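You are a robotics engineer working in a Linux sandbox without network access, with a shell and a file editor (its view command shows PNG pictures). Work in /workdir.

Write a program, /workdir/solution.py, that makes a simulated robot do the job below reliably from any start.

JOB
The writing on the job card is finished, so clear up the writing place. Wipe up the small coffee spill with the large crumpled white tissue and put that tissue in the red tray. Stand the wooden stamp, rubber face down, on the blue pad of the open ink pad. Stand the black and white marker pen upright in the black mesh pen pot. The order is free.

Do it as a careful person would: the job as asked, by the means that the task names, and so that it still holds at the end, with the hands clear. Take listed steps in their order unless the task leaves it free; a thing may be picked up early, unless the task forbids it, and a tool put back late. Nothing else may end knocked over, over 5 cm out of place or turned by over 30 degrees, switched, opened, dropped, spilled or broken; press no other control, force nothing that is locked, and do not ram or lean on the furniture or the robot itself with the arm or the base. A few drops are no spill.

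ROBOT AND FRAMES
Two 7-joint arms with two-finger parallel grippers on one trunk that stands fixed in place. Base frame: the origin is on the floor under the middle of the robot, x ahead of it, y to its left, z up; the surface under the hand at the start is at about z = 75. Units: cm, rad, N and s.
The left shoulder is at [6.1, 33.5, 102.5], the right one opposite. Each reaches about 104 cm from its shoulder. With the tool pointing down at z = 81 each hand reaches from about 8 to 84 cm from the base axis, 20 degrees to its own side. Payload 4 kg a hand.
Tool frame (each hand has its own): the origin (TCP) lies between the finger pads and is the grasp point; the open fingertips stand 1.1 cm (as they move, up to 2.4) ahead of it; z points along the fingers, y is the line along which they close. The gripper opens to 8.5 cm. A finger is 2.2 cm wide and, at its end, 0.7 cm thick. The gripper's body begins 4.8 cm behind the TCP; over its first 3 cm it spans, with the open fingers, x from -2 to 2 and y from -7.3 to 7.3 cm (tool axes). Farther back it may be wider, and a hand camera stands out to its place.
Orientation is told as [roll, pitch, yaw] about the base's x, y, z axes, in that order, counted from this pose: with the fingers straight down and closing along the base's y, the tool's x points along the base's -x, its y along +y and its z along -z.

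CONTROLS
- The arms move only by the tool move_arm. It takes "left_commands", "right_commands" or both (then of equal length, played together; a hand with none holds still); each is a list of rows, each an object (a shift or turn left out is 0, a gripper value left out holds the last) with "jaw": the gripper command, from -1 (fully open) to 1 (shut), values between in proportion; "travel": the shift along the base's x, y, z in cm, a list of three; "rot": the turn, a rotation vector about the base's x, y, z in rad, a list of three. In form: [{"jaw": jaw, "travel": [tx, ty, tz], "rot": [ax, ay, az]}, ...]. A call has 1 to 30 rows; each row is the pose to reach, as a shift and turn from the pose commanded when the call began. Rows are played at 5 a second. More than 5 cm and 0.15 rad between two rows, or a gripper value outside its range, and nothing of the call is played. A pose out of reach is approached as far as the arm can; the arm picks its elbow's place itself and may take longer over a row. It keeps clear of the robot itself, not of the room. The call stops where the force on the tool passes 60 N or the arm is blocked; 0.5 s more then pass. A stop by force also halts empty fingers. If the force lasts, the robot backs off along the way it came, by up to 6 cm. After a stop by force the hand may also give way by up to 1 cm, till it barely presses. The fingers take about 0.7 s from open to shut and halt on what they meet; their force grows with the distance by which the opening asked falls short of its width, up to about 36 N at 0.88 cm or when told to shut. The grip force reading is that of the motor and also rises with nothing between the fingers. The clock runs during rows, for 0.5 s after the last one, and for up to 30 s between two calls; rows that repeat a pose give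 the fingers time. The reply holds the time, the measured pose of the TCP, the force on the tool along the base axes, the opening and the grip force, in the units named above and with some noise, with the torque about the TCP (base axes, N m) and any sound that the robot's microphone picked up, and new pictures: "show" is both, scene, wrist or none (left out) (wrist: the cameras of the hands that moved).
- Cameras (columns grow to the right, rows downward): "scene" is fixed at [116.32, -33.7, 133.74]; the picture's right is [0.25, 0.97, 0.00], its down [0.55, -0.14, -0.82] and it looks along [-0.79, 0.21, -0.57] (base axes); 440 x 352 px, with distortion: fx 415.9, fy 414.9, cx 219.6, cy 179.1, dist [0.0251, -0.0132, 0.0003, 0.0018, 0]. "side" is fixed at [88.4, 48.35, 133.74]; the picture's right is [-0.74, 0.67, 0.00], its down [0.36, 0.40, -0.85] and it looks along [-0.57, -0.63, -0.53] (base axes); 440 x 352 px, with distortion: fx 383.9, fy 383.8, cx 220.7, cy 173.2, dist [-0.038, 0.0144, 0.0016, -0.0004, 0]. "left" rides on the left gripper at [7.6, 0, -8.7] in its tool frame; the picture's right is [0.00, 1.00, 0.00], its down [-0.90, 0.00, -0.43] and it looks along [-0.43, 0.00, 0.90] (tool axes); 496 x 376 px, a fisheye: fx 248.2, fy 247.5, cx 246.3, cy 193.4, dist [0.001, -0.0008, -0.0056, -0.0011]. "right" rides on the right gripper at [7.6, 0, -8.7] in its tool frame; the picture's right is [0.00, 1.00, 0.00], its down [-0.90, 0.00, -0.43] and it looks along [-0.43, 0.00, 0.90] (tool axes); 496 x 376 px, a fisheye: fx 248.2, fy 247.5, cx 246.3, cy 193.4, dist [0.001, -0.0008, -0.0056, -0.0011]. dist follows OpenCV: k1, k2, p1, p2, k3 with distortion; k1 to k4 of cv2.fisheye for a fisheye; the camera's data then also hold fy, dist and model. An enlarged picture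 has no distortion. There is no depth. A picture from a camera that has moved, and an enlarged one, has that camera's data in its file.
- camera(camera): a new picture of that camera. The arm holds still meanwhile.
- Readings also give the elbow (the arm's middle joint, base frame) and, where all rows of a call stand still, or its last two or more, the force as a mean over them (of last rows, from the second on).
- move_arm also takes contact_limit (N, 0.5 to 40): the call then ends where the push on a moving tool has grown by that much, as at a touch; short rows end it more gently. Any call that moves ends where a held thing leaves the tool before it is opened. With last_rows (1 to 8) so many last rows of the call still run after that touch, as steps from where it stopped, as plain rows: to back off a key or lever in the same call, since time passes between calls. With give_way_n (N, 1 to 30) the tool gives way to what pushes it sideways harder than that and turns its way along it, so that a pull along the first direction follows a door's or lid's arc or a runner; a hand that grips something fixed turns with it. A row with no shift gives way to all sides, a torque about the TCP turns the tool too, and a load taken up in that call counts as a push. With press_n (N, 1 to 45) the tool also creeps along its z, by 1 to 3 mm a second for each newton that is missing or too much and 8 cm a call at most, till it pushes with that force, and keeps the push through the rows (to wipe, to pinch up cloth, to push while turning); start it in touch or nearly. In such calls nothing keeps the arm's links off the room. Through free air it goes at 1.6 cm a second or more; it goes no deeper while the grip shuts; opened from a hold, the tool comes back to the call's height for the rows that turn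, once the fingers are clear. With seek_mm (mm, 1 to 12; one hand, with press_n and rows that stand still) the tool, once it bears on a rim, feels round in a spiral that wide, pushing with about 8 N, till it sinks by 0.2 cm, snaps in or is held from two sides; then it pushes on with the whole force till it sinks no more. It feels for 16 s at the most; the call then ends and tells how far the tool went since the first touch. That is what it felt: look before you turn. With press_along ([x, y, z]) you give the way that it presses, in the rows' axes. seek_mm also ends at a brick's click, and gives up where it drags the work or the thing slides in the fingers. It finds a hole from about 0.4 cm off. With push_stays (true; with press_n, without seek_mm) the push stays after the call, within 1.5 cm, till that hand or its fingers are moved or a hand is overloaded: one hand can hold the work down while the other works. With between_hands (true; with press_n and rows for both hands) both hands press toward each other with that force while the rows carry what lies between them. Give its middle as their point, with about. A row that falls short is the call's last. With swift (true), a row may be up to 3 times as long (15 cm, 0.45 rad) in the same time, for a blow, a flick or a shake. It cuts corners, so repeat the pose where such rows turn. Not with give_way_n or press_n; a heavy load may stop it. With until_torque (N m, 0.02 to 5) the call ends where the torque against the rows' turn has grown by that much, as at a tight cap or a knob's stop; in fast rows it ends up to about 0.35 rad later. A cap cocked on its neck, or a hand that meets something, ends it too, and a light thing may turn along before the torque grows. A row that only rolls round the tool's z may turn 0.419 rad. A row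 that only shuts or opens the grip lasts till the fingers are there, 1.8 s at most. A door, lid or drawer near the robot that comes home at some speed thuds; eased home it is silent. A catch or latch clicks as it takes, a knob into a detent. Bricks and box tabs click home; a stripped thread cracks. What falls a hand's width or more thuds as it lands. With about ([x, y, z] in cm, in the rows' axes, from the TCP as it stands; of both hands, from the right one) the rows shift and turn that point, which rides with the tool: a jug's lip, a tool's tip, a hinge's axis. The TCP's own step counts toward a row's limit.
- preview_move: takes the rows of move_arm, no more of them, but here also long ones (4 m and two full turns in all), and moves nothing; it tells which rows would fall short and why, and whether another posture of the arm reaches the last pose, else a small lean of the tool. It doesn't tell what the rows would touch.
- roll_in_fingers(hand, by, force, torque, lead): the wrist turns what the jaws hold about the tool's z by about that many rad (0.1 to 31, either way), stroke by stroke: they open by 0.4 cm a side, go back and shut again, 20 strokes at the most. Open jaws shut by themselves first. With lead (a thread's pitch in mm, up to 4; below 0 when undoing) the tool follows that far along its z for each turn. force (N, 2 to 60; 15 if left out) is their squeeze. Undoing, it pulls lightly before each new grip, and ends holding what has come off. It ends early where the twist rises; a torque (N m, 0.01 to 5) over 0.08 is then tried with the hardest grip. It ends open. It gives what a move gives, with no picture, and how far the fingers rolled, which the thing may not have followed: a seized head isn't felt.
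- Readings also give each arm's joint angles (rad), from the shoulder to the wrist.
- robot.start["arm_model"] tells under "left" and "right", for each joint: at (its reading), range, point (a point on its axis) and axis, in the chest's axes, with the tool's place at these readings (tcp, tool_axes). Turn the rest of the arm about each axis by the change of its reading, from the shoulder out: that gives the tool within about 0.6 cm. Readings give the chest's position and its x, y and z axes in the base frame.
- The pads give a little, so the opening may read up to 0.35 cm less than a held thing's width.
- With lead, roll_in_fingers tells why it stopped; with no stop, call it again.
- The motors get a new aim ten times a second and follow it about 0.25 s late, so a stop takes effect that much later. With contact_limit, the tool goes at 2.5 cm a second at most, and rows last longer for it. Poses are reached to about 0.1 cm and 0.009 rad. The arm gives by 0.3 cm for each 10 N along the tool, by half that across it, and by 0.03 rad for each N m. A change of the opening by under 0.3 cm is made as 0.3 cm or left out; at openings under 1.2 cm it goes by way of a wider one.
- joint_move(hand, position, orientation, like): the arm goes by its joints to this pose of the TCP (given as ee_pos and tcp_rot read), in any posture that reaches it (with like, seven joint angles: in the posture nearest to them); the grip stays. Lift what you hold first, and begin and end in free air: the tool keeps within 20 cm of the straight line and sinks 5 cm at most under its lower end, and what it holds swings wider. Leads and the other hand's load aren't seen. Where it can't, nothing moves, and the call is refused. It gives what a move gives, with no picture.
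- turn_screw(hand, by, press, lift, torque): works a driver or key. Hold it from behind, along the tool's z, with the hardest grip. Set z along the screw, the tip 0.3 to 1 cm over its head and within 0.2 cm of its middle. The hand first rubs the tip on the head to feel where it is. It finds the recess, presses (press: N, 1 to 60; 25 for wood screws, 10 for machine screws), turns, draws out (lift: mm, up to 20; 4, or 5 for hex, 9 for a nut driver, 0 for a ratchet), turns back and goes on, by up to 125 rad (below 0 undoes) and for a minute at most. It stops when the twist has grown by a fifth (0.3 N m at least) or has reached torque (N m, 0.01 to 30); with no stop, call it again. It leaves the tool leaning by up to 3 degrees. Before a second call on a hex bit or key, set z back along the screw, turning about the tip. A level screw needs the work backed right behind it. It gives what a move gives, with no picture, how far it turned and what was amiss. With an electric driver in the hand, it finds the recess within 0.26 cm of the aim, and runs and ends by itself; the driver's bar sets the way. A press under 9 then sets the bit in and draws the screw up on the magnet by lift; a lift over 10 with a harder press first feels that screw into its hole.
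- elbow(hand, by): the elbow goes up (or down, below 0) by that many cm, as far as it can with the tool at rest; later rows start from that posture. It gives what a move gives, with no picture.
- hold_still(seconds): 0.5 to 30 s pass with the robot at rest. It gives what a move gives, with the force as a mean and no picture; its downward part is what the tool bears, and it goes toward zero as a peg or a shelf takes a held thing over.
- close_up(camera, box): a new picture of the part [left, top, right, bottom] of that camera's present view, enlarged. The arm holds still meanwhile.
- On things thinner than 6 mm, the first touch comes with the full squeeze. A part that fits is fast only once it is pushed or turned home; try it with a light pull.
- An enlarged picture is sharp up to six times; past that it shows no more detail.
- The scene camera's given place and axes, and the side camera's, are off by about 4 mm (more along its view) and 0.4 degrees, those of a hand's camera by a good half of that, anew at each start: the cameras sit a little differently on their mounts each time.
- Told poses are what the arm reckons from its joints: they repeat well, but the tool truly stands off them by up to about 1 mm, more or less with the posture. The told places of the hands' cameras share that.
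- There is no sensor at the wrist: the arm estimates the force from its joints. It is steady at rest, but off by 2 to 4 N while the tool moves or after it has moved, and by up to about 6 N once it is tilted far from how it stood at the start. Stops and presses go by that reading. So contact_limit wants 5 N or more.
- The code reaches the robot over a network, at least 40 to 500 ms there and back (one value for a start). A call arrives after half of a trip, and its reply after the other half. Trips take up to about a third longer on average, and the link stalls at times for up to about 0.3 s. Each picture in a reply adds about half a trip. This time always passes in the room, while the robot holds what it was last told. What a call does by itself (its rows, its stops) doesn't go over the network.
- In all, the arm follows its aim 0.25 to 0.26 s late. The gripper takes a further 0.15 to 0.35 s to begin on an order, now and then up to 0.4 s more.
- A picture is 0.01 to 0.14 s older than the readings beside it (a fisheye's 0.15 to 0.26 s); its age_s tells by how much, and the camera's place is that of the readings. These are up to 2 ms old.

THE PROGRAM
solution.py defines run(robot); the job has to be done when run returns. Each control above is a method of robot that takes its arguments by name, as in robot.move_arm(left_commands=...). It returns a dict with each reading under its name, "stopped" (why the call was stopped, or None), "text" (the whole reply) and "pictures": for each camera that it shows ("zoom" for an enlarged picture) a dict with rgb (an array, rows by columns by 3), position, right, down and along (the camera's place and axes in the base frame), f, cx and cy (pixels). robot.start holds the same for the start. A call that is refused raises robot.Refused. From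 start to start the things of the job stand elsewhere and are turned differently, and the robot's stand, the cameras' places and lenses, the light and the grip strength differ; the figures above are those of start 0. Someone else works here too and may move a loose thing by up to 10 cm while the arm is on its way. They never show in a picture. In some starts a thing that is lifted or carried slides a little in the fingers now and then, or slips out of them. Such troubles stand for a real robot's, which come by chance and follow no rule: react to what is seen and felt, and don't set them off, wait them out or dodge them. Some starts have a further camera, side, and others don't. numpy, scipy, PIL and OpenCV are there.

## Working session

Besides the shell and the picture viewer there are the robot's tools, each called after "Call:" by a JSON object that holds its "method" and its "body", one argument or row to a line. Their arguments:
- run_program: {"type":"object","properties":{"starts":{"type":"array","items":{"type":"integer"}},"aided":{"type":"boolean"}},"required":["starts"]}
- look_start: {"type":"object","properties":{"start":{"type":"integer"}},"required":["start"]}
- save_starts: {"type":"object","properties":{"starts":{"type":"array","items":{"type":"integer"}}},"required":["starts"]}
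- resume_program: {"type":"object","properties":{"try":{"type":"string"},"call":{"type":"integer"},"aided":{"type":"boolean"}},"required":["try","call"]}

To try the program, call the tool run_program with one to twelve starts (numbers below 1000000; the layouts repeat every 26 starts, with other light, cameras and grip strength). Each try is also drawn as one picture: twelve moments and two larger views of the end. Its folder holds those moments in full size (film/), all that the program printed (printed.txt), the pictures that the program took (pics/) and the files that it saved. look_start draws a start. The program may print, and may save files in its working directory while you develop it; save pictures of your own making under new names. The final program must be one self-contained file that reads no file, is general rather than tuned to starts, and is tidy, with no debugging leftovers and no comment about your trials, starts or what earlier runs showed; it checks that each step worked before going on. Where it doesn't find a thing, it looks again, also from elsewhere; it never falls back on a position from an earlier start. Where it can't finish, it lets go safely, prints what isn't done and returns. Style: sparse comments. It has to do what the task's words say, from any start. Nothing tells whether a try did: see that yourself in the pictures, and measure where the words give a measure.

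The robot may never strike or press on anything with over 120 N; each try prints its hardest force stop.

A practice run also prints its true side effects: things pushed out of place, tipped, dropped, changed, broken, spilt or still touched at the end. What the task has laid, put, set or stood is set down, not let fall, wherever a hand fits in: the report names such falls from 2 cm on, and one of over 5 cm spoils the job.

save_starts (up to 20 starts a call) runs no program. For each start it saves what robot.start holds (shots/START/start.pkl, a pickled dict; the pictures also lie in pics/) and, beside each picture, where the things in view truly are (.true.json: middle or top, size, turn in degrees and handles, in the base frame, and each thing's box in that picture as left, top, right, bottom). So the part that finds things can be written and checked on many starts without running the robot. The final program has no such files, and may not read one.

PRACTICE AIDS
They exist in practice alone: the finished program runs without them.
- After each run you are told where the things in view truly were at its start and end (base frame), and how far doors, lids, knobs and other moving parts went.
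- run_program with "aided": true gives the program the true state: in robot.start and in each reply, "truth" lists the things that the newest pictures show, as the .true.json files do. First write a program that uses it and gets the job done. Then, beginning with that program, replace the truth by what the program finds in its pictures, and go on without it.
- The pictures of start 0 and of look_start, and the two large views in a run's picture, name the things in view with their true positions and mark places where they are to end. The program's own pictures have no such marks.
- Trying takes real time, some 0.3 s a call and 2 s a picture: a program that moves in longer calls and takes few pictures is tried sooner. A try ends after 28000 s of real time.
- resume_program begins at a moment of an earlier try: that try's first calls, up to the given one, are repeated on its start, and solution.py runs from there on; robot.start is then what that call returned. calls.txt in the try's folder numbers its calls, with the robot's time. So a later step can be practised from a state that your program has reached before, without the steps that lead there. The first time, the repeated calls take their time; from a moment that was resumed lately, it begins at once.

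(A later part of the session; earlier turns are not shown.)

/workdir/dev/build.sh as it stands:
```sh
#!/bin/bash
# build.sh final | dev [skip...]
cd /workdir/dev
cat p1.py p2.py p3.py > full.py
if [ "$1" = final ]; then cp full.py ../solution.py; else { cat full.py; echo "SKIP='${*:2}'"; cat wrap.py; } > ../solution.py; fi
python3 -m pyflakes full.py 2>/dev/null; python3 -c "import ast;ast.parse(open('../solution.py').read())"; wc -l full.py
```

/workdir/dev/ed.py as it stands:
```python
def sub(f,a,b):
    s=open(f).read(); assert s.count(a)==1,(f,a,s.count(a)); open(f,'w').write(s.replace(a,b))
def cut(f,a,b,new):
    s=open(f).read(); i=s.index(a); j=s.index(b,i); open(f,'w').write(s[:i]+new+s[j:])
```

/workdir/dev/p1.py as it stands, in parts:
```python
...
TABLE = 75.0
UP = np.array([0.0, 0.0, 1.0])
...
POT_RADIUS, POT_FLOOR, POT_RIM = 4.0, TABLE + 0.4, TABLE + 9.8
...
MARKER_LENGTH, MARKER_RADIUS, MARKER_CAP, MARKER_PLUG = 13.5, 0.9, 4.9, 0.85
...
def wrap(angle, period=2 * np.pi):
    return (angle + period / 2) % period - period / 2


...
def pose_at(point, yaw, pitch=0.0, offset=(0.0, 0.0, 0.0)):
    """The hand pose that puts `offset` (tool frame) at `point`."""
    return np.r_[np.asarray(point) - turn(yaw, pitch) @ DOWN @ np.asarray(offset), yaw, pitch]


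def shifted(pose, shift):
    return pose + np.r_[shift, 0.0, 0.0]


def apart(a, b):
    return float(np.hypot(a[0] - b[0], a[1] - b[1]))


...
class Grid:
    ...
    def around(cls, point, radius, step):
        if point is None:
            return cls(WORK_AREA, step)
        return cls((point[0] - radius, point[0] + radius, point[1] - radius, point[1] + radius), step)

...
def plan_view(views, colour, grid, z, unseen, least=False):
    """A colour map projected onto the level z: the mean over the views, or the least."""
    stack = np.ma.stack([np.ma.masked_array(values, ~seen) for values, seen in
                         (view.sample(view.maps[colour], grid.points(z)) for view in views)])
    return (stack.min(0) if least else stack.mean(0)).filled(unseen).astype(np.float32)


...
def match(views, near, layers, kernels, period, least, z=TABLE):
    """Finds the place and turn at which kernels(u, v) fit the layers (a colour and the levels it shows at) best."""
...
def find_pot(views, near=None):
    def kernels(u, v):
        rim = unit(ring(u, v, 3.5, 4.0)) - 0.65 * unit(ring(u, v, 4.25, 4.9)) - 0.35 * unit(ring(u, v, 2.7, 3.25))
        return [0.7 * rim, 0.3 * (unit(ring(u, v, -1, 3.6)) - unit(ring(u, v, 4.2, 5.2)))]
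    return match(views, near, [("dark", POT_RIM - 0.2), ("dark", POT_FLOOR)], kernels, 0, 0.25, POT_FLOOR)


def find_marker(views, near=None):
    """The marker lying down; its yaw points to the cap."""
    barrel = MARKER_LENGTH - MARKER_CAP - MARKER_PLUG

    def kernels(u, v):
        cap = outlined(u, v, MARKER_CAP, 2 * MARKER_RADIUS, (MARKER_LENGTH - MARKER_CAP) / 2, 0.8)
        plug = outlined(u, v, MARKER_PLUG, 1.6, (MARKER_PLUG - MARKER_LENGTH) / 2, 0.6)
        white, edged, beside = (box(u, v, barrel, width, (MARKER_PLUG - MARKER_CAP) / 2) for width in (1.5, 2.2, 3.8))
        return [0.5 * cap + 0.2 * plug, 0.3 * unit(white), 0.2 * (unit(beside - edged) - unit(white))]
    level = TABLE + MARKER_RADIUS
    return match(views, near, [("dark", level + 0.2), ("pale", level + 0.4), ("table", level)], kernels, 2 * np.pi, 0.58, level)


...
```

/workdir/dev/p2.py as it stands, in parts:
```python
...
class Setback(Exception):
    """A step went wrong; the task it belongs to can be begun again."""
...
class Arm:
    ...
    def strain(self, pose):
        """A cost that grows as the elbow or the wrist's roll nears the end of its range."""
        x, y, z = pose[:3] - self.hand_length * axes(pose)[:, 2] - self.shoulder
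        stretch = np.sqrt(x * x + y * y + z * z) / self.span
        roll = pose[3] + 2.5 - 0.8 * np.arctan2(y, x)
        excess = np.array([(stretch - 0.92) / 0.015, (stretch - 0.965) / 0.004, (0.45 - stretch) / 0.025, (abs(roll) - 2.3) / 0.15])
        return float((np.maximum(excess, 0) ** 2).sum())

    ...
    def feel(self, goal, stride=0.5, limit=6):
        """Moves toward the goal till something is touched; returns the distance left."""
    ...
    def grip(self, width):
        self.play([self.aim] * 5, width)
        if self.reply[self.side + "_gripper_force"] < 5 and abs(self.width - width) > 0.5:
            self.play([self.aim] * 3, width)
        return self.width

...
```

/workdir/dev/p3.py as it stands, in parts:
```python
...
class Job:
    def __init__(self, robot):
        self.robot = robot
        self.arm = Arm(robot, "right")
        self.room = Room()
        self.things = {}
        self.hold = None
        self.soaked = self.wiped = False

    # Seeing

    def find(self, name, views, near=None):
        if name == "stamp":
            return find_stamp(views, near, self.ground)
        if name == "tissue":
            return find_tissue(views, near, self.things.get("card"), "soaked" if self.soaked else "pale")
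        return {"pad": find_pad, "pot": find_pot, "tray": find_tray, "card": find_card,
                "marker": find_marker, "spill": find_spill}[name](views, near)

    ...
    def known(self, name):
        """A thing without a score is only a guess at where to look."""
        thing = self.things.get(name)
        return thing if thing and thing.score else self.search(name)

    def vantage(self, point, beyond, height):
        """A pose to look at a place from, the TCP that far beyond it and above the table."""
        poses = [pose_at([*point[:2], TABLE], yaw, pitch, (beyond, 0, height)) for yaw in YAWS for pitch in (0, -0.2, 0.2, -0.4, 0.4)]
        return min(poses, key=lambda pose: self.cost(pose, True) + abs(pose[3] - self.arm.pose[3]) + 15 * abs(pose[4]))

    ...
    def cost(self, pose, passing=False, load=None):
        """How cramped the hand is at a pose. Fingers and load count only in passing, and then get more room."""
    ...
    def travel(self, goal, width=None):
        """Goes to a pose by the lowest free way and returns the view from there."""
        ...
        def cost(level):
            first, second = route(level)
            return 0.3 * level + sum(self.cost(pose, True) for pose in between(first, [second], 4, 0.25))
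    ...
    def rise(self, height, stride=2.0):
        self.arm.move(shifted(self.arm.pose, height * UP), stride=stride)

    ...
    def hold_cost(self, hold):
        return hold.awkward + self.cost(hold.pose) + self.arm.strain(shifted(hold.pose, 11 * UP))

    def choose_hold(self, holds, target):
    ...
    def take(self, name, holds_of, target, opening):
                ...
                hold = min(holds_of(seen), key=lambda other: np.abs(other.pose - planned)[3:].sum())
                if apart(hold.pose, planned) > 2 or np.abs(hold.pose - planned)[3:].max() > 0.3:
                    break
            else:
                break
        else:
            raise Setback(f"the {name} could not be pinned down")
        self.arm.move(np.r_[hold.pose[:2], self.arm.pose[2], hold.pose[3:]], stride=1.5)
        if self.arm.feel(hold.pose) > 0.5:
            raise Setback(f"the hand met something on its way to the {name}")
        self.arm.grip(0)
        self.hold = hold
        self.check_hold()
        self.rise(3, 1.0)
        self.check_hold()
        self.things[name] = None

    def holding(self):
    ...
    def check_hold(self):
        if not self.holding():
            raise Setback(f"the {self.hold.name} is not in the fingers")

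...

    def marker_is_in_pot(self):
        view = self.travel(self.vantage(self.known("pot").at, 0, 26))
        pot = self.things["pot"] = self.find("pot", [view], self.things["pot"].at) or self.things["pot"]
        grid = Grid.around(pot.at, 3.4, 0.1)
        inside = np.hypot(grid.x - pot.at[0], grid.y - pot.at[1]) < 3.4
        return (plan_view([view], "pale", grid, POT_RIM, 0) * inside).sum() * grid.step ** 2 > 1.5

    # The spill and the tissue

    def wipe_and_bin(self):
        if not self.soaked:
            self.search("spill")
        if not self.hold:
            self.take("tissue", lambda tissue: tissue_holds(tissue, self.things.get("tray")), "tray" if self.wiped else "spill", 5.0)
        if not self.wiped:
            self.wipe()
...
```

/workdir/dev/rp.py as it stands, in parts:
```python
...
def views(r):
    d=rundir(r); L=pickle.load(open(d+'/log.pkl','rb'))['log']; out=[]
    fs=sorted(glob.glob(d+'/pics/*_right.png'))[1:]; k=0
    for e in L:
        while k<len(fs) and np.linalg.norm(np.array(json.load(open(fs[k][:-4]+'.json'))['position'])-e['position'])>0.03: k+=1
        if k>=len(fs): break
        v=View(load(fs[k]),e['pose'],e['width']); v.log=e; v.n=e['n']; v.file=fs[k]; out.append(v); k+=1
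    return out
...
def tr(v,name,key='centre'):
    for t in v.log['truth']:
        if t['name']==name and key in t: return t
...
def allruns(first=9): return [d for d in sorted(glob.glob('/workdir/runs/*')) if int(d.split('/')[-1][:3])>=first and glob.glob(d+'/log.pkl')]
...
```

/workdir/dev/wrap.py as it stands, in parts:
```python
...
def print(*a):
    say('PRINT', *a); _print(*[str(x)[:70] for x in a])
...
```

```bash
cd /workdir/dev && cat > e1.py <<'E'
from ed import *
sub('p1.py','''    level = TABLE + MARKER_RADIUS
    return match(views, near, [("dark", level + 0.2), ("pale", level + 0.4), ("table", level)], kernels, 2 * np.pi, 0.58, level)''',
'''    level, least = TABLE + MARKER_RADIUS, 0.58 if near is None else 0.5
    return match(views, near, [("dark", level + 0.2), ("pale", level + 0.4), ("table", level)], kernels, 2 * np.pi, least, level)''')
sub('p3.py','''        self.hold = None
        self.soaked = self.wiped = False
''','''        self.hold = None
        self.failed = []  # hand poses at which a grip came to nothing
        self.soaked = self.wiped = False
''')
sub('p3.py','''    def vantage(self, point, beyond, height):
        """A pose to look at a place from, the TCP that far beyond it and above the table."""
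        poses = [pose_at([*point[:2], TABLE], yaw, pitch, (beyond, 0, height)) for yaw in YAWS for pitch in (0, -0.2, 0.2, -0.4, 0.4)]
''','''    def vantage(self, point, beyond, height, aside=0):
        """A pose to look at a place from, the TCP that far beyond it, above the table and to one side."""
        poses = [pose_at([*point[:2], TABLE], yaw, pitch, (beyond, side, height))
                 for yaw in YAWS for side in {-aside, aside} for pitch in (0, -0.2, 0.2, -0.4, 0.4)]
''')
sub('p3.py','''        return hold.awkward + self.cost(hold.pose) + self.arm.strain(shifted(hold.pose, 11 * UP))
''','''        tried = sum(apart(hold.pose, pose) < 2.5 and abs(wrap(hold.pose[3] - pose[3])) < 0.5 for pose in self.failed)
        return hold.awkward + 15 * tried + self.cost(hold.pose) + self.arm.strain(shifted(hold.pose, 11 * UP))
''')
sub('p3.py','''        if self.arm.feel(hold.pose) > 0.5:
            raise Setback(f"the hand met something on its way to the {name}")
        self.arm.grip(0)
        self.hold = hold
        self.check_hold()
        self.rise(3, 1.0)
        self.check_hold()
        self.things[name] = None
''','''        self.failed.append(hold.pose)
        left = self.arm.feel(hold.pose)
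        if left > 1.6:
            raise Setback(f"the hand met something on its way to the {name}")
        if left > 0.5:  # it lies on something low
            self.rise(0.4)
        self.arm.grip(0)
        self.hold = hold
        self.check_hold()
        self.failed.pop()
        self.rise(3, 1.0)
        self.check_hold()
        self.things[name] = None
''')
cut('p3.py','''    def marker_is_in_pot(self):''','''    # The spill and the tissue''','''    def marker_is_in_pot(self):
        """Looks twice if need be: seen end on, the marker shows no white."""
        for aside in (0, 13):
            view = self.travel(self.vantage(self.known("pot").at, 0, 26, aside))
            pot = self.things["pot"] = self.find("pot", [view], self.things["pot"].at) or self.things["pot"]
            grid = Grid.around(pot.at, 3.4, 0.1)
            inside = np.hypot(grid.x - pot.at[0], grid.y - pot.at[1]) < 3.4
            if (plan_view([view], "pale", grid, POT_RIM, 0) * inside).sum() * grid.step ** 2 > 1.5:
                return True
        return False

''')
E
python3 e1.py && ./build.sh dev && cat > z3.py <<'E'
from rp import *
import re
for d in allruns(25):
    log=open(d+'/log.txt').read()
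    ns={int(m.group(1)):m.group(2) for m in re.finditer(r'\|(\d+)\] CHECK marker_is_in_pot (\w+)',log)}
    if not ns: continue
    out=[]
    for v in views(d):
        if v.n in ns:
            t=tr(v,'pen pot'); m=tr(v,'marker pen')
            if not t: continue
            pot=find_pot([v],np.array(t['centre']))
            if not pot: out.append('nopot'); continue
            grid = Grid.around(pot.at, 3.4, 0.1)
            inside = np.hypot(grid.x - pot.at[0], grid.y - pot.at[1]) < 3.4
            a=(plan_view([v], "pale", grid, POT_RIM, 0) * inside).sum() * grid.step ** 2
            out.append(f"{a:.1f}{'in' if m and m['centre'][2]>80 else 'OUT'}")
    print(d[-11:],*out,end='; ')
E
python3 z3.py
```

```text
1276 full.py
025_start52 3.2in 3.0in; 025_start53 3.2in 3.2in; 025_start54 3.0in 3.3in; 025_start55 3.1in 1.8in; 025_start56 3.4in 2.9in; 025_start58 3.4in 3.4in; 025_start59 3.2in 3.3in; 025_start62 1.8in 1.9in; 025_start63 2.8in 2.8in; 025_start64 2.9in 3.0in; 025_start65 4.8in; 029_start66 0.0OUT nopot nopot; 029_start67 0.0OUT 1.9in 1.9in; 029_start68 0.0OUT 3.2in 2.9in; 029_start69 0.0OUT 0.0OUT 3.1in 2.9in; 029_start70 0.0OUT; 029_start71 0.0OUT 0.0OUT 2.8in 2.9in; 034_start52 3.5in 3.3in; 034_start58 3.8in 3.7in; 034_start62 3.5in 3.5in; 034_start72 3.3in 3.1in; 034_start74 3.0in 3.0in; 034_start75 3.7in 3.5in; 034_start76 3.6in 2.5in; 034_start77 3.3in 3.3in; 035_start66 0.0OUT 3.7in 3.5in; 035_start68 0.0OUT 3.8in 3.6in; 035_start71 0.0OUT 3.2in 3.2in; 035_start79 0.0OUT 3.5in 3.7in; 035_start80 0.0OUT 3.7in 3.7in; 036_start71 0.0OUT 3.2in 3.2in; 036_start78 0.0OUT 1.1in; 036_start79 0.0OUT 3.6in 3.6in; 036_start81 0.0OUT; 036_start82 0.0OUT; 036_start83 0.0OUT; 
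```

```bash
cd /workdir/dev && sed -i 's/\* inside).sum() \* grid.step \*\* 2 > 1.5:/* inside).sum() * grid.step ** 2 > 0.9:/' p3.py && ./build.sh dev && grep -n "> 0.9:" p3.py
```

```text
1276 full.py
436:            if (plan_view([view], "pale", grid, POT_RIM, 0) * inside).sum() * grid.step ** 2 > 0.9:
```

Call:
{"method": "run_program", "body": {
  "starts": [84,85,86,87,88,89,90,91,92,93],
  "aided": true
}}

```text
start 84: the program ran to its end; ended at 235 s after 100 calls; force stops 0; side effects: none; picture: runs/037_start84/film.png
truly, at the start (base frame, cm): large crumpled tissue middle [50.1, 3.1, 76.3], its own corners [[55.7, 2.7, 77.1], [52.2, 1.9, 75.4], [45.2, 4.5, 75.0], [44.9, 4.6, 77.1]], 29% lying open; reject tray top [54.1, -36.7, 75.4], turned 31.0 degrees; rubber stamp middle [28.1, -7.3, 78.9], turned 114.0 degrees; ink pad top [41.0, -14.5, 76.4], turned -36.0 degrees; marker pen middle [40.0, 11.0, 75.9], turned 90.0 degrees; pen pot top [27.8, -44.5, 75.4], turned -18.0 degrees; packing carton right flap middle [57.3, -56.4, 86.3], turned to 5.0 degrees (shut -90.0, open 60.0); white tub lid middle [70.0, -35.0, 82.9], turned 90.0 degrees; red reject tray middle [54.1, -36.7, 76.4], turned 31.0 degrees; flask cup middle [69.0, 25.0, 98.2], turned 90.0 degrees; job card middle [40.0, 11.0, 75.0], turned -94.0 degrees; packing carton back flap middle [47.5, -70.5, 86.8], turned to 4.0 degrees (shut -90.0, open 60.0); mug middle [64.0, 11.0, 79.7], turned -130.0 degrees; white parts tub middle [70.0, -35.0, 79.0], turned 90.0 degrees; packing carton front flap middle [68.7, -69.4, 86.7], turned to 6.0 degrees (shut -90.0, open 60.0); vacuum flask middle [69.0, 25.0, 87.6], turned 90.0 degrees
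truly, at the end (base frame, cm): large crumpled tissue middle [52.5, -36.0, 76.3], its own corners [[54.3, -36.2, 75.6], [52.9, -36.0, 75.4], [51.0, -36.7, 75.4], [49.9, -35.4, 78.9]], 7% lying open; reject tray top [54.0, -36.6, 75.4], turned 31.0 degrees; rubber stamp middle [41.2, -14.1, 80.3], turned 142.0 degrees; ink pad top [41.0, -14.5, 76.4], turned -36.0 degrees; marker pen middle [27.4, -45.1, 82.1], turned -124.0 degrees; pen pot top [27.8, -44.5, 75.4], turned -18.0 degrees; pen pot middle [27.8, -44.5, 79.9], turned -18.0 degrees; packing carton right flap middle [57.3, -56.4, 86.3], turned to 5.0 degrees (shut -90.0, open 60.0); packing carton back flap middle [47.5, -70.5, 86.8], turned to 4.0 degrees (shut -90.0, open 60.0); red reject tray middle [54.0, -36.6, 76.4], turned 31.0 degrees; clear clip base middle [54.0, 55.1, 75.6], turned 78.0 degrees; clear clip base middle [54.2, 46.0, 75.6], turned -3.0 degrees; clear clip base middle [55.9, 53.5, 75.7], turned -86.0 degrees; clear clip base middle [56.1, 50.1, 75.7], turned -21.0 degrees; clear clip base middle [54.6, 43.1, 75.7], turned 179.0 degrees; clear clip base middle [56.5, 47.5, 75.7], turned 175.0 degrees
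truly, parts that move: packing carton right flap turns from -90 (shut) to 60 (open) degrees: 5 at the start, 5 to 5 on the way, 5 at the end; packing carton back flap turns from -90 (shut) to 60 (open) degrees: 4 at the start, 4 to 4 on the way, 4 at the end; packing carton front flap turns from -90 (shut) to 60 (open) degrees: 6 at the start, 6 to 6 on the way, 6 at the end; packing carton left flap turns from -90 (shut) to 60 (open) degrees: 7 at the start, 7 to 7 on the way, 7 at the end
Setback: stopped in row 4 (right hand): the held thing left the tool; the comma
Setback: stopped in row 1 (right hand): the held thing left the tool; the comma
The writing place is cleared.

start 85: the program ran to its end; ended at 188 s after 72 calls; force stops 0; side effects: none; picture: runs/037_start85/film.png
truly, at the start (base frame, cm): large crumpled tissue middle [60.1, -1.8, 76.3], its own corners [[65.7, -2.3, 77.1], [62.2, -3.1, 75.4], [55.2, -0.5, 75.0], [54.9, -0.4, 77.1]], 29% lying open; reject tray top [64.1, -34.2, 75.4], turned -179.0 degrees; rubber stamp middle [44.5, -11.3, 78.9], turned 175.0 degrees; ink pad top [46.4, -20.0, 76.4], turned -90.0 degrees; marker pen middle [50.0, 6.0, 75.9], turned 90.0 degrees; pen pot top [65.3, -48.9, 75.4], turned -163.0 degrees; job card middle [50.0, 6.0, 75.0], turned -94.0 degrees; ink pad middle [50.0, -20.0, 75.8], turned -90.0 degrees; red reject tray middle [64.1, -34.2, 76.4], turned -179.0 degrees; pen pot middle [65.3, -48.9, 79.9], turned -163.0 degrees; mug middle [74.0, 6.0, 79.7], turned -130.0 degrees; packing carton right flap middle [67.3, -61.3, 86.3], turned to 5.0 degrees (shut -90.0, open 60.0); white tub lid middle [80.0, -40.0, 82.9], turned 90.0 degrees
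truly, at the end (base frame, cm): large crumpled tissue middle [63.1, -35.2, 76.0], its own corners [[65.1, -34.9, 75.5], [63.6, -35.1, 75.4], [61.7, -34.6, 75.4], [61.0, -37.7, 77.6]], 11% lying open; reject tray top [64.1, -34.2, 75.4], turned -179.0 degrees; rubber stamp middle [46.3, -20.0, 80.3], turned 92.0 degrees; ink pad top [46.4, -20.0, 76.4], turned -90.0 degrees; marker pen middle [65.5, -49.4, 82.1], turned -94.0 degrees; pen pot top [65.3, -48.9, 75.4], turned -163.0 degrees; packing carton right flap middle [67.3, -61.3, 86.3], turned to 5.0 degrees (shut -90.0, open 60.0); pen pot middle [65.3, -48.9, 79.9], turned -163.0 degrees; white tub lid middle [80.0, -40.0, 82.9], turned 90.0 degrees; white parts tub middle [80.0, -40.0, 79.0], turned 90.0 degrees; red reject tray middle [64.1, -34.2, 76.4], turned -179.0 degrees; packing carton back flap middle [57.5, -75.5, 86.8], turned to 4.0 degrees (shut -90.0, open 60.0); packing carton front flap middle [78.7, -74.4, 86.7], turned to 6.0 degrees (shut -90.0, open 60.0); packing carton middle [68.0, -75.0, 78.1], turned 93.0 degrees; ink pad middle [50.0, -20.0, 75.8], turned -90.0 degrees; packing carton left flap middle [68.8, -88.8, 86.3], turned to 7.0 degrees (shut -90.0, open 60.0)
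truly, parts that move: packing carton right flap turns from -90 (shut) to 60 (open) degrees: 5 at the start, 5 to 5 on the way, 5 at the end; packing carton back flap turns from -90 (shut) to 60 (open) degrees: 4 at the start, 4 to 4 on the way, 4 at the end; packing carton front flap turns from -90 (shut) to 60 (open) degrees: 6 at the start, 6 to 6 on the way, 6 at the end; packing carton left flap turns from -90 (shut) to 60 (open) degrees: 7 at the start, 7 to 7 on the way, 7 at the end
The writing place is cleared.

start 86: the program ran to its end; ended at 173 s after 72 calls; force stops 0; side effects: none; picture: runs/037_start86/film.png
truly, at the start (base frame, cm): large crumpled tissue middle [55.1, 8.1, 76.3], its own corners [[60.7, 7.7, 77.1], [57.2, 6.9, 75.4], [50.2, 9.5, 75.0], [49.9, 9.6, 77.1]], 29% lying open; reject tray top [40.7, -19.1, 75.4], turned -146.0 degrees; rubber stamp middle [32.9, 21.0, 78.9], turned -146.0 degrees; ink pad top [37.2, 0.4, 76.4], turned 177.0 degrees; marker pen middle [45.0, 16.0, 75.9], turned 90.0 degrees; pen pot top [34.8, -34.4, 75.4], turned -152.0 degrees; job card middle [45.0, 16.0, 75.0], turned -94.0 degrees; flask cup middle [74.0, 30.0, 98.2], turned 90.0 degrees; red reject tray middle [40.7, -19.1, 76.4], turned -146.0 degrees; mug middle [69.0, 16.0, 79.7], turned -130.0 degrees; vacuum flask middle [74.0, 30.0, 87.6], turned 90.0 degrees; pen pot middle [34.8, -34.4, 79.9], turned -152.0 degrees; white tub lid middle [75.0, -30.0, 82.9], turned 90.0 degrees; ink pad middle [37.0, -3.2, 75.8], turned 177.0 degrees; white parts tub middle [75.0, -30.0, 79.0], turned 90.0 degrees; packing carton right flap middle [62.3, -51.3, 86.3], turned to 5.0 degrees (shut -90.0, open 60.0)
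truly, at the end (base frame, cm): large crumpled tissue middle [39.9, -20.0, 75.6], its own corners [[41.9, -19.1, 75.7], [40.8, -20.8, 75.5], [40.1, -21.3, 75.4], [36.2, -21.0, 75.4]], 16% lying open; reject tray top [40.8, -19.3, 75.4], turned -144.0 degrees; rubber stamp middle [37.2, 0.9, 80.3], turned 179.0 degrees; ink pad top [37.2, 0.4, 76.4], turned 177.0 degrees; marker pen middle [34.9, -35.4, 82.1], turned -95.0 degrees; pen pot top [34.8, -34.4, 75.4], turned -152.0 degrees; pen pot middle [34.8, -34.4, 79.9], turned -152.0 degrees; red reject tray middle [40.8, -19.3, 76.4], turned -144.0 degrees; packing carton right flap middle [62.3, -51.3, 86.3], turned to 5.0 degrees (shut -90.0, open 60.0); packing carton back flap middle [52.5, -65.5, 86.8], turned to 4.0 degrees (shut -90.0, open 60.0); ink pad middle [37.0, -3.2, 75.8], turned 177.0 degrees; clear clip base middle [59.2, 51.0, 75.6], turned -3.0 degrees; clear clip base middle [59.0, 60.1, 75.6], turned 78.0 degrees; clear clip base middle [59.6, 48.1, 75.7], turned 179.0 degrees; clear clip base middle [61.1, 55.1, 75.7], turned -21.0 degrees; clear clip base middle [61.5, 52.5, 75.7], turned 175.0 degrees
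truly, parts that move: packing carton right flap turns from -90 (shut) to 60 (open) degrees: 5 at the start, 5 to 5 on the way, 5 at the end; packing carton back flap turns from -90 (shut) to 60 (open) degrees: 4 at the start, 4 to 4 on the way, 4 at the end
The writing place is cleared.

start 87: the program ran to its end; ended at 175 s after 72 calls; force stops 0; side effects: none; picture: runs/037_start87/film.png
truly, at the start (base frame, cm): large crumpled tissue middle [60.1, 3.2, 76.3], its own corners [[65.7, 2.7, 77.1], [62.2, 1.9, 75.4], [55.2, 4.5, 75.0], [54.9, 4.6, 77.1]], 29% lying open; reject tray top [78.9, -21.9, 75.4], turned 179.0 degrees; rubber stamp middle [63.1, 12.5, 78.9], turned 119.0 degrees; ink pad top [40.8, -11.7, 76.4], turned -17.0 degrees; marker pen middle [50.0, 11.0, 75.9], turned 90.0 degrees; pen pot top [50.2, -44.2, 75.4], turned -84.0 degrees; job card middle [50.0, 11.0, 75.0], turned -94.0 degrees; flask cup middle [79.0, 25.0, 98.2], turned 90.0 degrees; vacuum flask middle [79.0, 25.0, 87.6], turned 90.0 degrees; mug middle [74.0, 11.0, 79.7], turned -130.0 degrees; pen pot middle [50.2, -44.2, 79.9], turned -84.0 degrees; ink pad middle [41.9, -8.3, 75.8], turned -17.0 degrees; clear clip base middle [64.6, 43.1, 75.7], turned 179.0 degrees; clear clip base middle [64.2, 46.0, 75.6], turned -3.0 degrees; clear clip base middle [67.5, 44.2, 75.7], turned -53.0 degrees; packing carton right flap middle [67.3, -56.3, 86.3], turned to 5.0 degrees (shut -90.0, open 60.0)
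truly, at the end (base frame, cm): large crumpled tissue middle [78.1, -22.6, 76.2], its own corners [[80.5, -22.6, 75.6], [78.9, -22.4, 75.4], [77.4, -22.1, 75.4], [74.3, -23.1, 77.4]], 11% lying open; reject tray top [78.9, -21.9, 75.4], turned 179.0 degrees; rubber stamp middle [41.0, -11.6, 80.3], turned 163.0 degrees; ink pad top [40.8, -11.7, 76.4], turned -17.0 degrees; marker pen middle [50.3, -45.0, 82.1], turned -96.0 degrees; pen pot top [50.2, -44.2, 75.4], turned -84.0 degrees; pen pot middle [50.2, -44.2, 79.9], turned -84.0 degrees; packing carton right flap middle [67.3, -56.3, 86.3], turned to 5.0 degrees (shut -90.0, open 60.0); packing carton back flap middle [57.5, -70.5, 86.8], turned to 4.0 degrees (shut -90.0, open 60.0); white tub lid middle [80.0, -35.0, 82.9], turned 90.0 degrees; white parts tub middle [80.0, -35.0, 79.0], turned 90.0 degrees; packing carton middle [68.0, -70.0, 78.1], turned 93.0 degrees; packing carton front flap middle [78.7, -69.4, 86.7], turned to 6.0 degrees (shut -90.0, open 60.0); ink pad middle [41.9, -8.3, 75.8], turned -17.0 degrees; red reject tray middle [78.9, -21.9, 76.4], turned 179.0 degrees; clear clip base middle [64.0, 55.1, 75.6], turned 78.0 degrees
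truly, parts that move: packing carton right flap turns from -90 (shut) to 60 (open) degrees: 5 at the start, 5 to 5 on the way, 5 at the end; packing carton back flap turns from -90 (shut) to 60 (open) degrees: 4 at the start, 4 to 4 on the way, 4 at the end; packing carton front flap turns from -90 (shut) to 60 (open) degrees: 6 at the start, 6 to 6 on the way, 6 at the end; packing carton left flap turns from -90 (shut) to 60 (open) degrees: 7 at the start, 7 to 7 on the way, 7 at the end
The writing place is cleared.

start 88: the program ran to its end; ended at 197 s after 72 calls; force stops 0; side effects: none; picture: runs/037_start88/film.png
truly, at the start (base frame, cm): large crumpled tissue middle [55.1, 3.1, 76.3], its own corners [[60.7, 2.7, 77.1], [57.2, 1.9, 75.4], [50.2, 4.5, 75.0], [49.9, 4.5, 77.1]], 29% lying open; reject tray top [55.1, -34.5, 75.4], turned -101.0 degrees; rubber stamp middle [32.5, -25.1, 78.9], turned 126.0 degrees; ink pad top [41.2, -8.4, 76.4], turned -119.0 degrees; marker pen middle [45.0, 11.0, 75.9], turned 90.0 degrees; pen pot top [43.4, -52.5, 75.4], turned 19.0 degrees; job card middle [45.0, 11.0, 75.0], turned -94.0 degrees; pen pot middle [43.4, -52.5, 79.9], turned 19.0 degrees; packing carton right flap middle [62.3, -56.4, 86.3], turned to 5.0 degrees (shut -90.0, open 60.0); ink pad middle [44.4, -10.1, 75.8], turned -119.0 degrees; red reject tray middle [55.1, -34.5, 76.4], turned -101.0 degrees; mug middle [69.0, 11.0, 79.7], turned -130.0 degrees; packing carton back flap middle [52.5, -70.6, 86.8], turned to 4.0 degrees (shut -90.0, open 60.0); flask cup middle [74.0, 25.0, 98.2], turned 90.0 degrees; white tub lid middle [75.0, -35.0, 82.9], turned 90.0 degrees; vacuum flask middle [74.0, 25.0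, 87.6], turned 90.0 degrees
truly, at the end (base frame, cm): large crumpled tissue middle [55.6, -35.9, 75.8], its own corners [[55.0, -34.0, 75.5], [54.9, -35.6, 75.4], [54.3, -37.4, 75.4], [57.6, -38.7, 77.0]], 15% lying open; reject tray top [55.1, -34.5, 75.4], turned -101.0 degrees; rubber stamp middle [41.2, -8.5, 80.3], turned 62.0 degrees; ink pad top [41.2, -8.4, 76.4], turned -119.0 degrees; marker pen middle [43.4, -53.0, 82.1], turned -95.0 degrees; pen pot top [43.4, -52.5, 75.4], turned 19.0 degrees; ink pad middle [44.4, -10.1, 75.8], turned -119.0 degrees; job card middle [45.0, 11.0, 75.0], turned -94.0 degrees; red reject tray middle [55.1, -34.5, 76.4], turned -101.0 degrees; mug middle [69.0, 11.0, 79.7], turned -130.0 degrees; clear clip base middle [59.0, 55.1, 75.6], turned 78.0 degrees; clear clip base middle [59.2, 45.9, 75.6], turned -3.0 degrees; clear clip base middle [60.9, 53.4, 75.7], turned -86.0 degrees; clear clip base middle [61.1, 50.1, 75.7], turned -21.0 degrees; clear clip base middle [59.6, 43.1, 75.7], turned 179.0 degrees; clear clip base middle [61.5, 47.5, 75.7], turned 175.0 degrees
truly, parts that move: packing carton right flap turns from -90 (shut) to 60 (open) degrees: 5 at the start, 5 to 5 on the way, 5 at the end; packing carton back flap turns from -90 (shut) to 60 (open) degrees: 4 at the start, 4 to 4 on the way, 4 at the end; packing carton front flap turns from -90 (shut) to 60 (open) degrees: 6 at the start, 6 to 6 on the way, 6 at the end; packing carton left flap turns from -90 (shut) to 60 (open) degrees: 7 at the start, 7 to 7 on the way, 7 at the end
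The writing place is cleared.

start 89: the program ran to its end; ended at 385 s after 124 calls; force stops 0; side effects: none; picture: runs/037_start89/film.png
truly, at the start (base frame, cm): large crumpled tissue middle [55.1, 3.1, 76.3], its own corners [[60.7, 2.7, 77.1], [57.2, 1.9, 75.4], [50.2, 4.5, 75.0], [49.9, 4.5, 77.1]], 29% lying open; reject tray top [54.4, -48.1, 75.4], turned 106.0 degrees; rubber stamp middle [31.9, -15.1, 78.9], turned 94.0 degrees; ink pad top [48.4, -17.8, 76.4], turned 86.0 degrees; marker pen middle [45.0, 11.0, 75.9], turned 90.0 degrees; pen pot top [38.0, -39.1, 75.4], turned 130.0 degrees; pen pot middle [38.0, -39.1, 79.9], turned 130.0 degrees; packing carton right flap middle [62.3, -56.4, 86.3], turned to 5.0 degrees (shut -90.0, open 60.0); flask cup middle [74.0, 25.0, 98.2], turned 90.0 degrees; red reject tray middle [54.4, -48.1, 76.4], turned 106.0 degrees; white tub lid middle [75.0, -35.0, 82.9], turned 90.0 degrees; mug middle [69.0, 11.0, 79.7], turned -130.0 degrees; ink pad middle [44.8, -17.6, 75.8], turned 86.0 degrees; job card middle [45.0, 11.0, 75.0], turned -94.0 degrees; vacuum flask middle [74.0, 25.0, 87.6], turned 90.0 degrees; white parts tub middle [75.0, -35.0, 79.0], turned 90.0 degrees
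truly, at the end (base frame, cm): large crumpled tissue middle [45.6, -38.0, 75.4], its own corners [[44.9, -37.7, 75.1], [45.6, -39.1, 75.0], [44.8, -37.4, 75.2], [46.4, -36.8, 75.7]], 6% lying open; reject tray top [54.3, -48.1, 75.4], turned 106.0 degrees; rubber stamp middle [48.4, -17.9, 80.3], turned 86.0 degrees; ink pad top [48.4, -17.8, 76.4], turned 86.0 degrees; marker pen middle [38.1, -40.2, 82.1], turned -94.0 degrees; pen pot top [38.0, -39.1, 75.4], turned 130.0 degrees; ink pad middle [44.8, -17.6, 75.8], turned 86.0 degrees; white tub lid middle [75.0, -35.0, 82.9], turned 90.0 degrees; clear clip base middle [59.0, 55.1, 75.6], turned 78.0 degrees; clear clip base middle [59.2, 45.9, 75.6], turned -3.0 degrees; clear clip base middle [60.9, 53.4, 75.7], turned -86.0 degrees; clear clip base middle [61.1, 50.1, 75.7], turned -21.0 degrees; clear clip base middle [59.6, 43.1, 75.7], turned 179.0 degrees; clear clip base middle [61.5, 47.5, 75.7], turned 175.0 degrees; mug middle [69.0, 11.0, 79.7], turned -130.0 degrees; black parts tray middle [62.5, 49.5, 75.9], turned 90.0 degrees
truly, parts that move: packing carton right flap turns from -90 (shut) to 60 (open) degrees: 5 at the start, 2.9 to 5 on the way, 2.9 at the end; packing carton back flap turns from -90 (shut) to 60 (open) degrees: 4 at the start, 4 to 4 on the way, 4 at the end; packing carton front flap turns from -90 (shut) to 60 (open) degrees: 6 at the start, 6 to 6 on the way, 6 at the end; packing carton left flap turns from -90 (shut) to 60 (open) degrees: 7 at the start, 7 to 7 on the way, 7 at the end
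Setback: the tissue could not be pinned down
CRASH

start 90: the program ran to its end; ended at 166 s after 64 calls; force stops 0; side effects: none; picture: runs/037_start90/film.png
truly, at the start (base frame, cm): large crumpled tissue middle [60.1, 3.2, 76.3], its own corners [[65.7, 2.7, 77.1], [62.2, 1.9, 75.4], [55.2, 4.5, 75.0], [54.9, 4.6, 77.1]], 29% lying open; reject tray top [66.8, -26.8, 75.4], turned 21.0 degrees; rubber stamp middle [58.5, -8.4, 78.9], turned 10.0 degrees; ink pad top [42.5, -15.2, 76.4], turned 96.0 degrees; marker pen middle [50.0, 11.0, 75.9], turned 90.0 degrees; pen pot top [55.7, -42.5, 75.4], turned 0.0 degrees; job card middle [50.0, 11.0, 75.0], turned -94.0 degrees; pen pot middle [55.7, -42.5, 79.9], turned 0.0 degrees; mug middle [74.0, 11.0, 79.7], turned -130.0 degrees; flask cup middle [79.0, 25.0, 98.2], turned 90.0 degrees; ink pad middle [38.9, -15.6, 75.8], turned 96.0 degrees; vacuum flask middle [79.0, 25.0, 87.6], turned 90.0 degrees; red reject tray middle [66.8, -26.8, 76.4], turned 21.0 degrees; packing carton right flap middle [67.3, -56.3, 86.3], turned to 5.0 degrees (shut -90.0, open 60.0); white tub lid middle [80.0, -35.0, 82.9], turned 90.0 degrees; white parts tub middle [80.0, -35.0, 79.0], turned 90.0 degrees
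truly, at the end (base frame, cm): large crumpled tissue middle [66.3, -27.3, 76.4], its own corners [[68.6, -26.7, 75.4], [66.5, -27.3, 75.8], [64.5, -27.7, 75.4], [64.8, -30.6, 77.3]], 16% lying open; reject tray top [66.8, -26.8, 75.4], turned 21.0 degrees; rubber stamp middle [42.3, -15.3, 80.3], turned -83.0 degrees; ink pad top [42.5, -15.2, 76.4], turned 96.0 degrees; marker pen middle [55.8, -43.1, 82.1], turned -97.0 degrees; pen pot top [55.7, -42.5, 75.4], turned 0.0 degrees; pen pot middle [55.7, -42.5, 79.9], turned 0.0 degrees; packing carton right flap middle [67.3, -56.3, 86.3], turned to 5.0 degrees (shut -90.0, open 60.0); white tub lid middle [80.0, -35.0, 82.9], turned 90.0 degrees; packing carton back flap middle [57.5, -70.5, 86.8], turned to 4.0 degrees (shut -90.0, open 60.0); red reject tray middle [66.8, -26.8, 76.4], turned 21.0 degrees; white parts tub middle [80.0, -35.0, 79.0], turned 90.0 degrees; packing carton front flap middle [78.7, -69.4, 86.7], turned to 6.0 degrees (shut -90.0, open 60.0); packing carton middle [68.0, -70.0, 78.1], turned 93.0 degrees; ink pad middle [38.9, -15.6, 75.8], turned 96.0 degrees; clear clip base middle [64.0, 55.1, 75.6], turned 78.0 degrees
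truly, parts that move: packing carton right flap turns from -90 (shut) to 60 (open) degrees: 5 at the start, 5 to 5 on the way, 5 at the end; packing carton back flap turns from -90 (shut) to 60 (open) degrees: 4 at the start, 4 to 4 on the way, 4 at the end; packing carton front flap turns from -90 (shut) to 60 (open) degrees: 6 at the start, 6 to 6 on the way, 6 at the end; packing carton left flap turns from -90 (shut) to 60 (open) degrees: 7 at the start, 7 to 7 on the way, 7 at the end
The writing place is cleared.

start 91: the program ran to its end; ended at 207 s after 72 calls; force stops 0; side effects: none; picture: runs/037_start91/film.png
truly, at the start (base frame, cm): large crumpled tissue middle [60.1, 8.2, 76.3], its own corners [[65.7, 7.7, 77.1], [62.2, 6.9, 75.4], [55.2, 9.5, 75.0], [54.9, 9.6, 77.1]], 29% lying open; reject tray top [59.5, -29.7, 75.4], turned -6.0 degrees; rubber stamp middle [39.8, 8.9, 78.9], turned -88.0 degrees; ink pad top [50.0, -12.9, 76.4], turned 67.0 degrees; marker pen middle [50.0, 16.0, 75.9], turned 90.0 degrees; pen pot top [63.9, -41.0, 75.4], turned 173.0 degrees; pen pot middle [63.9, -41.0, 79.9], turned 173.0 degrees; packing carton right flap middle [67.3, -51.3, 86.3], turned to 5.0 degrees (shut -90.0, open 60.0); red reject tray middle [59.5, -29.7, 76.4], turned -6.0 degrees; job card middle [50.0, 16.0, 75.0], turned -94.0 degrees; packing carton back flap middle [57.5, -65.5, 86.8], turned to 4.0 degrees (shut -90.0, open 60.0); white tub lid middle [80.0, -30.0, 82.9], turned 90.0 degrees; ink pad middle [46.7, -11.5, 75.8], turned 67.0 degrees; white parts tub middle [80.0, -30.0, 79.0], turned 90.0 degrees; mug middle [74.0, 16.0, 79.7], turned -130.0 degrees; flask cup middle [79.0, 30.0,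 98.2], turned 90.0 degrees
truly, at the end (base frame, cm): large crumpled tissue middle [58.5, -30.0, 76.0], its own corners [[60.7, -30.3, 75.4], [59.1, -30.1, 75.4], [57.5, -29.6, 75.4], [55.3, -31.4, 76.3]], 13% lying open; reject tray top [59.5, -29.7, 75.4], turned -6.0 degrees; rubber stamp middle [50.0, -12.7, 80.3], turned -114.0 degrees; ink pad top [50.1, -12.9, 76.4], turned 67.0 degrees; marker pen middle [64.1, -41.5, 82.1], turned -93.0 degrees; pen pot top [63.9, -41.0, 75.4], turned 173.0 degrees; packing carton right flap middle [67.3, -51.3, 86.3], turned to 5.0 degrees (shut -90.0, open 60.0); pen pot middle [63.9, -41.0, 79.9], turned 173.0 degrees; white tub lid middle [80.0, -30.0, 82.9], turned 90.0 degrees; red reject tray middle [59.5, -29.7, 76.4], turned -6.0 degrees; packing carton back flap middle [57.5, -65.5, 86.8], turned to 4.0 degrees (shut -90.0, open 60.0); white parts tub middle [80.0, -30.0, 79.0], turned 90.0 degrees; packing carton front flap middle [78.7, -64.4, 86.7], turned to 6.0 degrees (shut -90.0, open 60.0); packing carton middle [68.0, -65.0, 78.1], turned 93.0 degrees; packing carton left flap middle [68.8, -78.8, 86.3], turned to 7.0 degrees (shut -90.0, open 60.0); ink pad middle [46.7, -11.5, 75.8], turned 67.0 degrees
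truly, parts that move: packing carton right flap turns from -90 (shut) to 60 (open) degrees: 5 at the start, 5 to 5 on the way, 5 at the end; packing carton back flap turns from -90 (shut) to 60 (open) degrees: 4 at the start, 4 to 4 on the way, 4 at the end; packing carton front flap turns from -90 (shut) to 60 (open) degrees: 6 at the start, 6 to 6 on the way, 6 at the end; packing carton left flap turns from -90 (shut) to 60 (open) degrees: 7 at the start, 7 to 7 on the way, 7 at the end
The writing place is cleared.

start 92: the program ran to its end; ended at 192 s after 74 calls; force stops 0; side effects: none; picture: runs/037_start92/film.png
truly, at the start (base frame, cm): large crumpled tissue middle [55.1, 3.1, 76.3], its own corners [[60.7, 2.7, 77.1], [57.2, 1.9, 75.4], [50.2, 4.5, 75.0], [49.9, 4.6, 77.1]], 29% lying open; reject tray top [59.7, -28.8, 75.4], turned -35.0 degrees; rubber stamp middle [49.5, -1.5, 78.9], turned -59.0 degrees; ink pad top [35.7, -24.5, 76.4], turned -46.0 degrees; marker pen middle [45.0, 11.0, 75.9], turned 90.0 degrees; pen pot top [52.0, -46.1, 75.4], turned 53.0 degrees; pen pot middle [52.0, -46.1, 79.9], turned 53.0 degrees; packing carton right flap middle [62.3, -56.3, 86.3], turned to 5.0 degrees (shut -90.0, open 60.0); job card middle [45.0, 11.0, 75.0], turned -94.0 degrees; packing carton back flap middle [52.5, -70.5, 86.8], turned to 4.0 degrees (shut -90.0, open 60.0); red reject tray middle [59.7, -28.8, 76.4], turned -35.0 degrees; ink pad middle [38.3, -22.0, 75.8], turned -46.0 degrees; white tub lid middle [75.0, -35.0, 82.9], turned 90.0 degrees; white parts tub middle [75.0, -35.0, 79.0], turned 90.0 degrees; mug middle [69.0, 11.0, 79.7], turned -130.0 degrees; flask cup middle [74.0, 25.0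, 98.2], turned 90.0 degrees
truly, at the end (base frame, cm): large crumpled tissue middle [58.4, -28.9, 75.7], its own corners [[60.7, -29.3, 75.4], [59.2, -29.2, 75.4], [57.1, -27.6, 75.4], [54.7, -29.5, 76.5]], 16% lying open; reject tray top [59.7, -28.8, 75.4], turned -35.0 degrees; rubber stamp middle [35.6, -24.5, 80.3], turned -47.0 degrees; ink pad top [35.7, -24.5, 76.4], turned -46.0 degrees; marker pen middle [52.1, -46.6, 82.1], turned -96.0 degrees; pen pot top [52.0, -46.1, 75.4], turned 53.0 degrees; packing carton right flap middle [62.3, -56.3, 86.3], turned to 5.0 degrees (shut -90.0, open 60.0); pen pot middle [52.0, -46.1, 79.9], turned 53.0 degrees; packing carton back flap middle [52.5, -70.5, 86.8], turned to 4.0 degrees (shut -90.0, open 60.0); white tub lid middle [75.0, -35.0, 82.9], turned 90.0 degrees; red reject tray middle [59.7, -28.8, 76.4], turned -35.0 degrees; white parts tub middle [75.0, -35.0, 79.0], turned 90.0 degrees; packing carton front flap middle [73.7, -69.4, 86.7], turned to 6.0 degrees (shut -90.0, open 60.0); packing carton middle [63.0, -70.0, 78.1], turned 93.0 degrees; ink pad middle [38.3, -22.0, 75.8], turned -46.0 degrees; clear clip base middle [59.0, 55.1, 75.6], turned 78.0 degrees
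truly, parts that move: packing carton right flap turns from -90 (shut) to 60 (open) degrees: 5 at the start, 5 to 5 on the way, 5 at the end; packing carton back flap turns from -90 (shut) to 60 (open) degrees: 4 at the start, 4 to 4 on the way, 4 at the end; packing carton front flap turns from -90 (shut) to 60 (open) degrees: 6 at the start, 6 to 6 on the way, 6 at the end; packing carton left flap turns from -90 (shut) to 60 (open) degrees: 7 at the start, 7 to 7 on the way, 7 at the end
The writing place is cleared.

start 93: the program ran to its end; ended at 245 s after 101 calls; force stops 0; side effects: none; picture: runs/037_start93/film.png
truly, at the start (base frame, cm): large crumpled tissue middle [55.1, 3.1, 76.3], its own corners [[60.7, 2.7, 77.1], [57.2, 1.9, 75.4], [50.2, 4.5, 75.0], [49.9, 4.6, 77.1]], 29% lying open; reject tray top [61.4, -29.8, 75.4], turned -49.0 degrees; rubber stamp middle [30.1, -23.8, 78.9], turned -126.0 degrees; ink pad top [33.4, -8.3, 76.4], turned 14.0 degrees; marker pen middle [45.0, 11.0, 75.9], turned 90.0 degrees; pen pot top [56.7, -50.2, 75.4], turned 98.0 degrees; packing carton right flap middle [62.3, -56.3, 86.3], turned to 5.0 degrees (shut -90.0, open 60.0); pen pot middle [56.7, -50.2, 79.9], turned 98.0 degrees; ink pad middle [32.6, -4.8, 75.8], turned 14.0 degrees; job card middle [45.0, 11.0, 75.0], turned -94.0 degrees; packing carton back flap middle [52.5, -70.5, 86.8], turned to 4.0 degrees (shut -90.0, open 60.0); red reject tray middle [61.4, -29.8, 76.4], turned -49.0 degrees; white tub lid middle [75.0, -35.0, 82.9], turned 90.0 degrees; white parts tub middle [75.0, -35.0, 79.0], turned 90.0 degrees; packing carton front flap middle [73.7, -69.4, 86.7], turned to 6.0 degrees (shut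 -90.0, open 60.0); packing carton middle [63.0, -70.0, 78.1], turned 93.0 degrees
truly, at the end (base frame, cm): large crumpled tissue middle [60.1, -30.0, 75.8], its own corners [[62.4, -30.1, 75.9], [60.8, -29.8, 75.4], [59.2, -28.1, 75.4], [57.1, -30.3, 77.6]], 15% lying open; reject tray top [61.6, -30.0, 75.4], turned -48.0 degrees; rubber stamp middle [33.2, -8.4, 80.3], turned -172.0 degrees; ink pad top [33.5, -8.3, 76.4], turned 14.0 degrees; marker pen middle [55.8, -50.8, 82.1], turned -110.0 degrees; pen pot top [56.7, -50.2, 75.4], turned 98.0 degrees; packing carton right flap middle [62.3, -56.3, 86.3], turned to 5.0 degrees (shut -90.0, open 60.0); pen pot middle [56.7, -50.2, 79.9], turned 98.0 degrees; packing carton back flap middle [52.5, -70.5, 86.8], turned to 4.0 degrees (shut -90.0, open 60.0); packing carton front flap middle [73.7, -69.4, 86.7], turned to 6.0 degrees (shut -90.0, open 60.0); white tub lid middle [75.0, -35.0, 82.9], turned 90.0 degrees; packing carton middle [63.0, -70.0, 78.1], turned 93.0 degrees; red reject tray middle [61.6, -30.0, 76.4], turned -48.0 degrees; white parts tub middle [75.0, -35.0, 79.0], turned 90.0 degrees; packing carton left flap middle [63.8, -83.8, 86.3], turned to 7.0 degrees (shut -90.0, open 60.0); clear clip base middle [59.0, 55.1, 75.6], turned 78.0 degrees
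truly, parts that move: packing carton right flap turns from -90 (shut) to 60 (open) degrees: 5 at the start, 5 to 5 on the way, 5 at the end; packing carton back flap turns from -90 (shut) to 60 (open) degrees: 4 at the start, 4 to 4 on the way, 4 at the end; packing carton front flap turns from -90 (shut) to 60 (open) degrees: 6 at the start, 6 to 6 on the way, 6 at the end; packing carton left flap turns from -90 (shut) to 60 (open) degrees: 7 at the start, 7 to 7 on the way, 7 at the end
Setback: stopped in row 7 (right hand): the held thing left the tool; the comma
Setback: stopped in row 18 (right hand): the held thing left the tool; the comm
The writing place is cleared.
```

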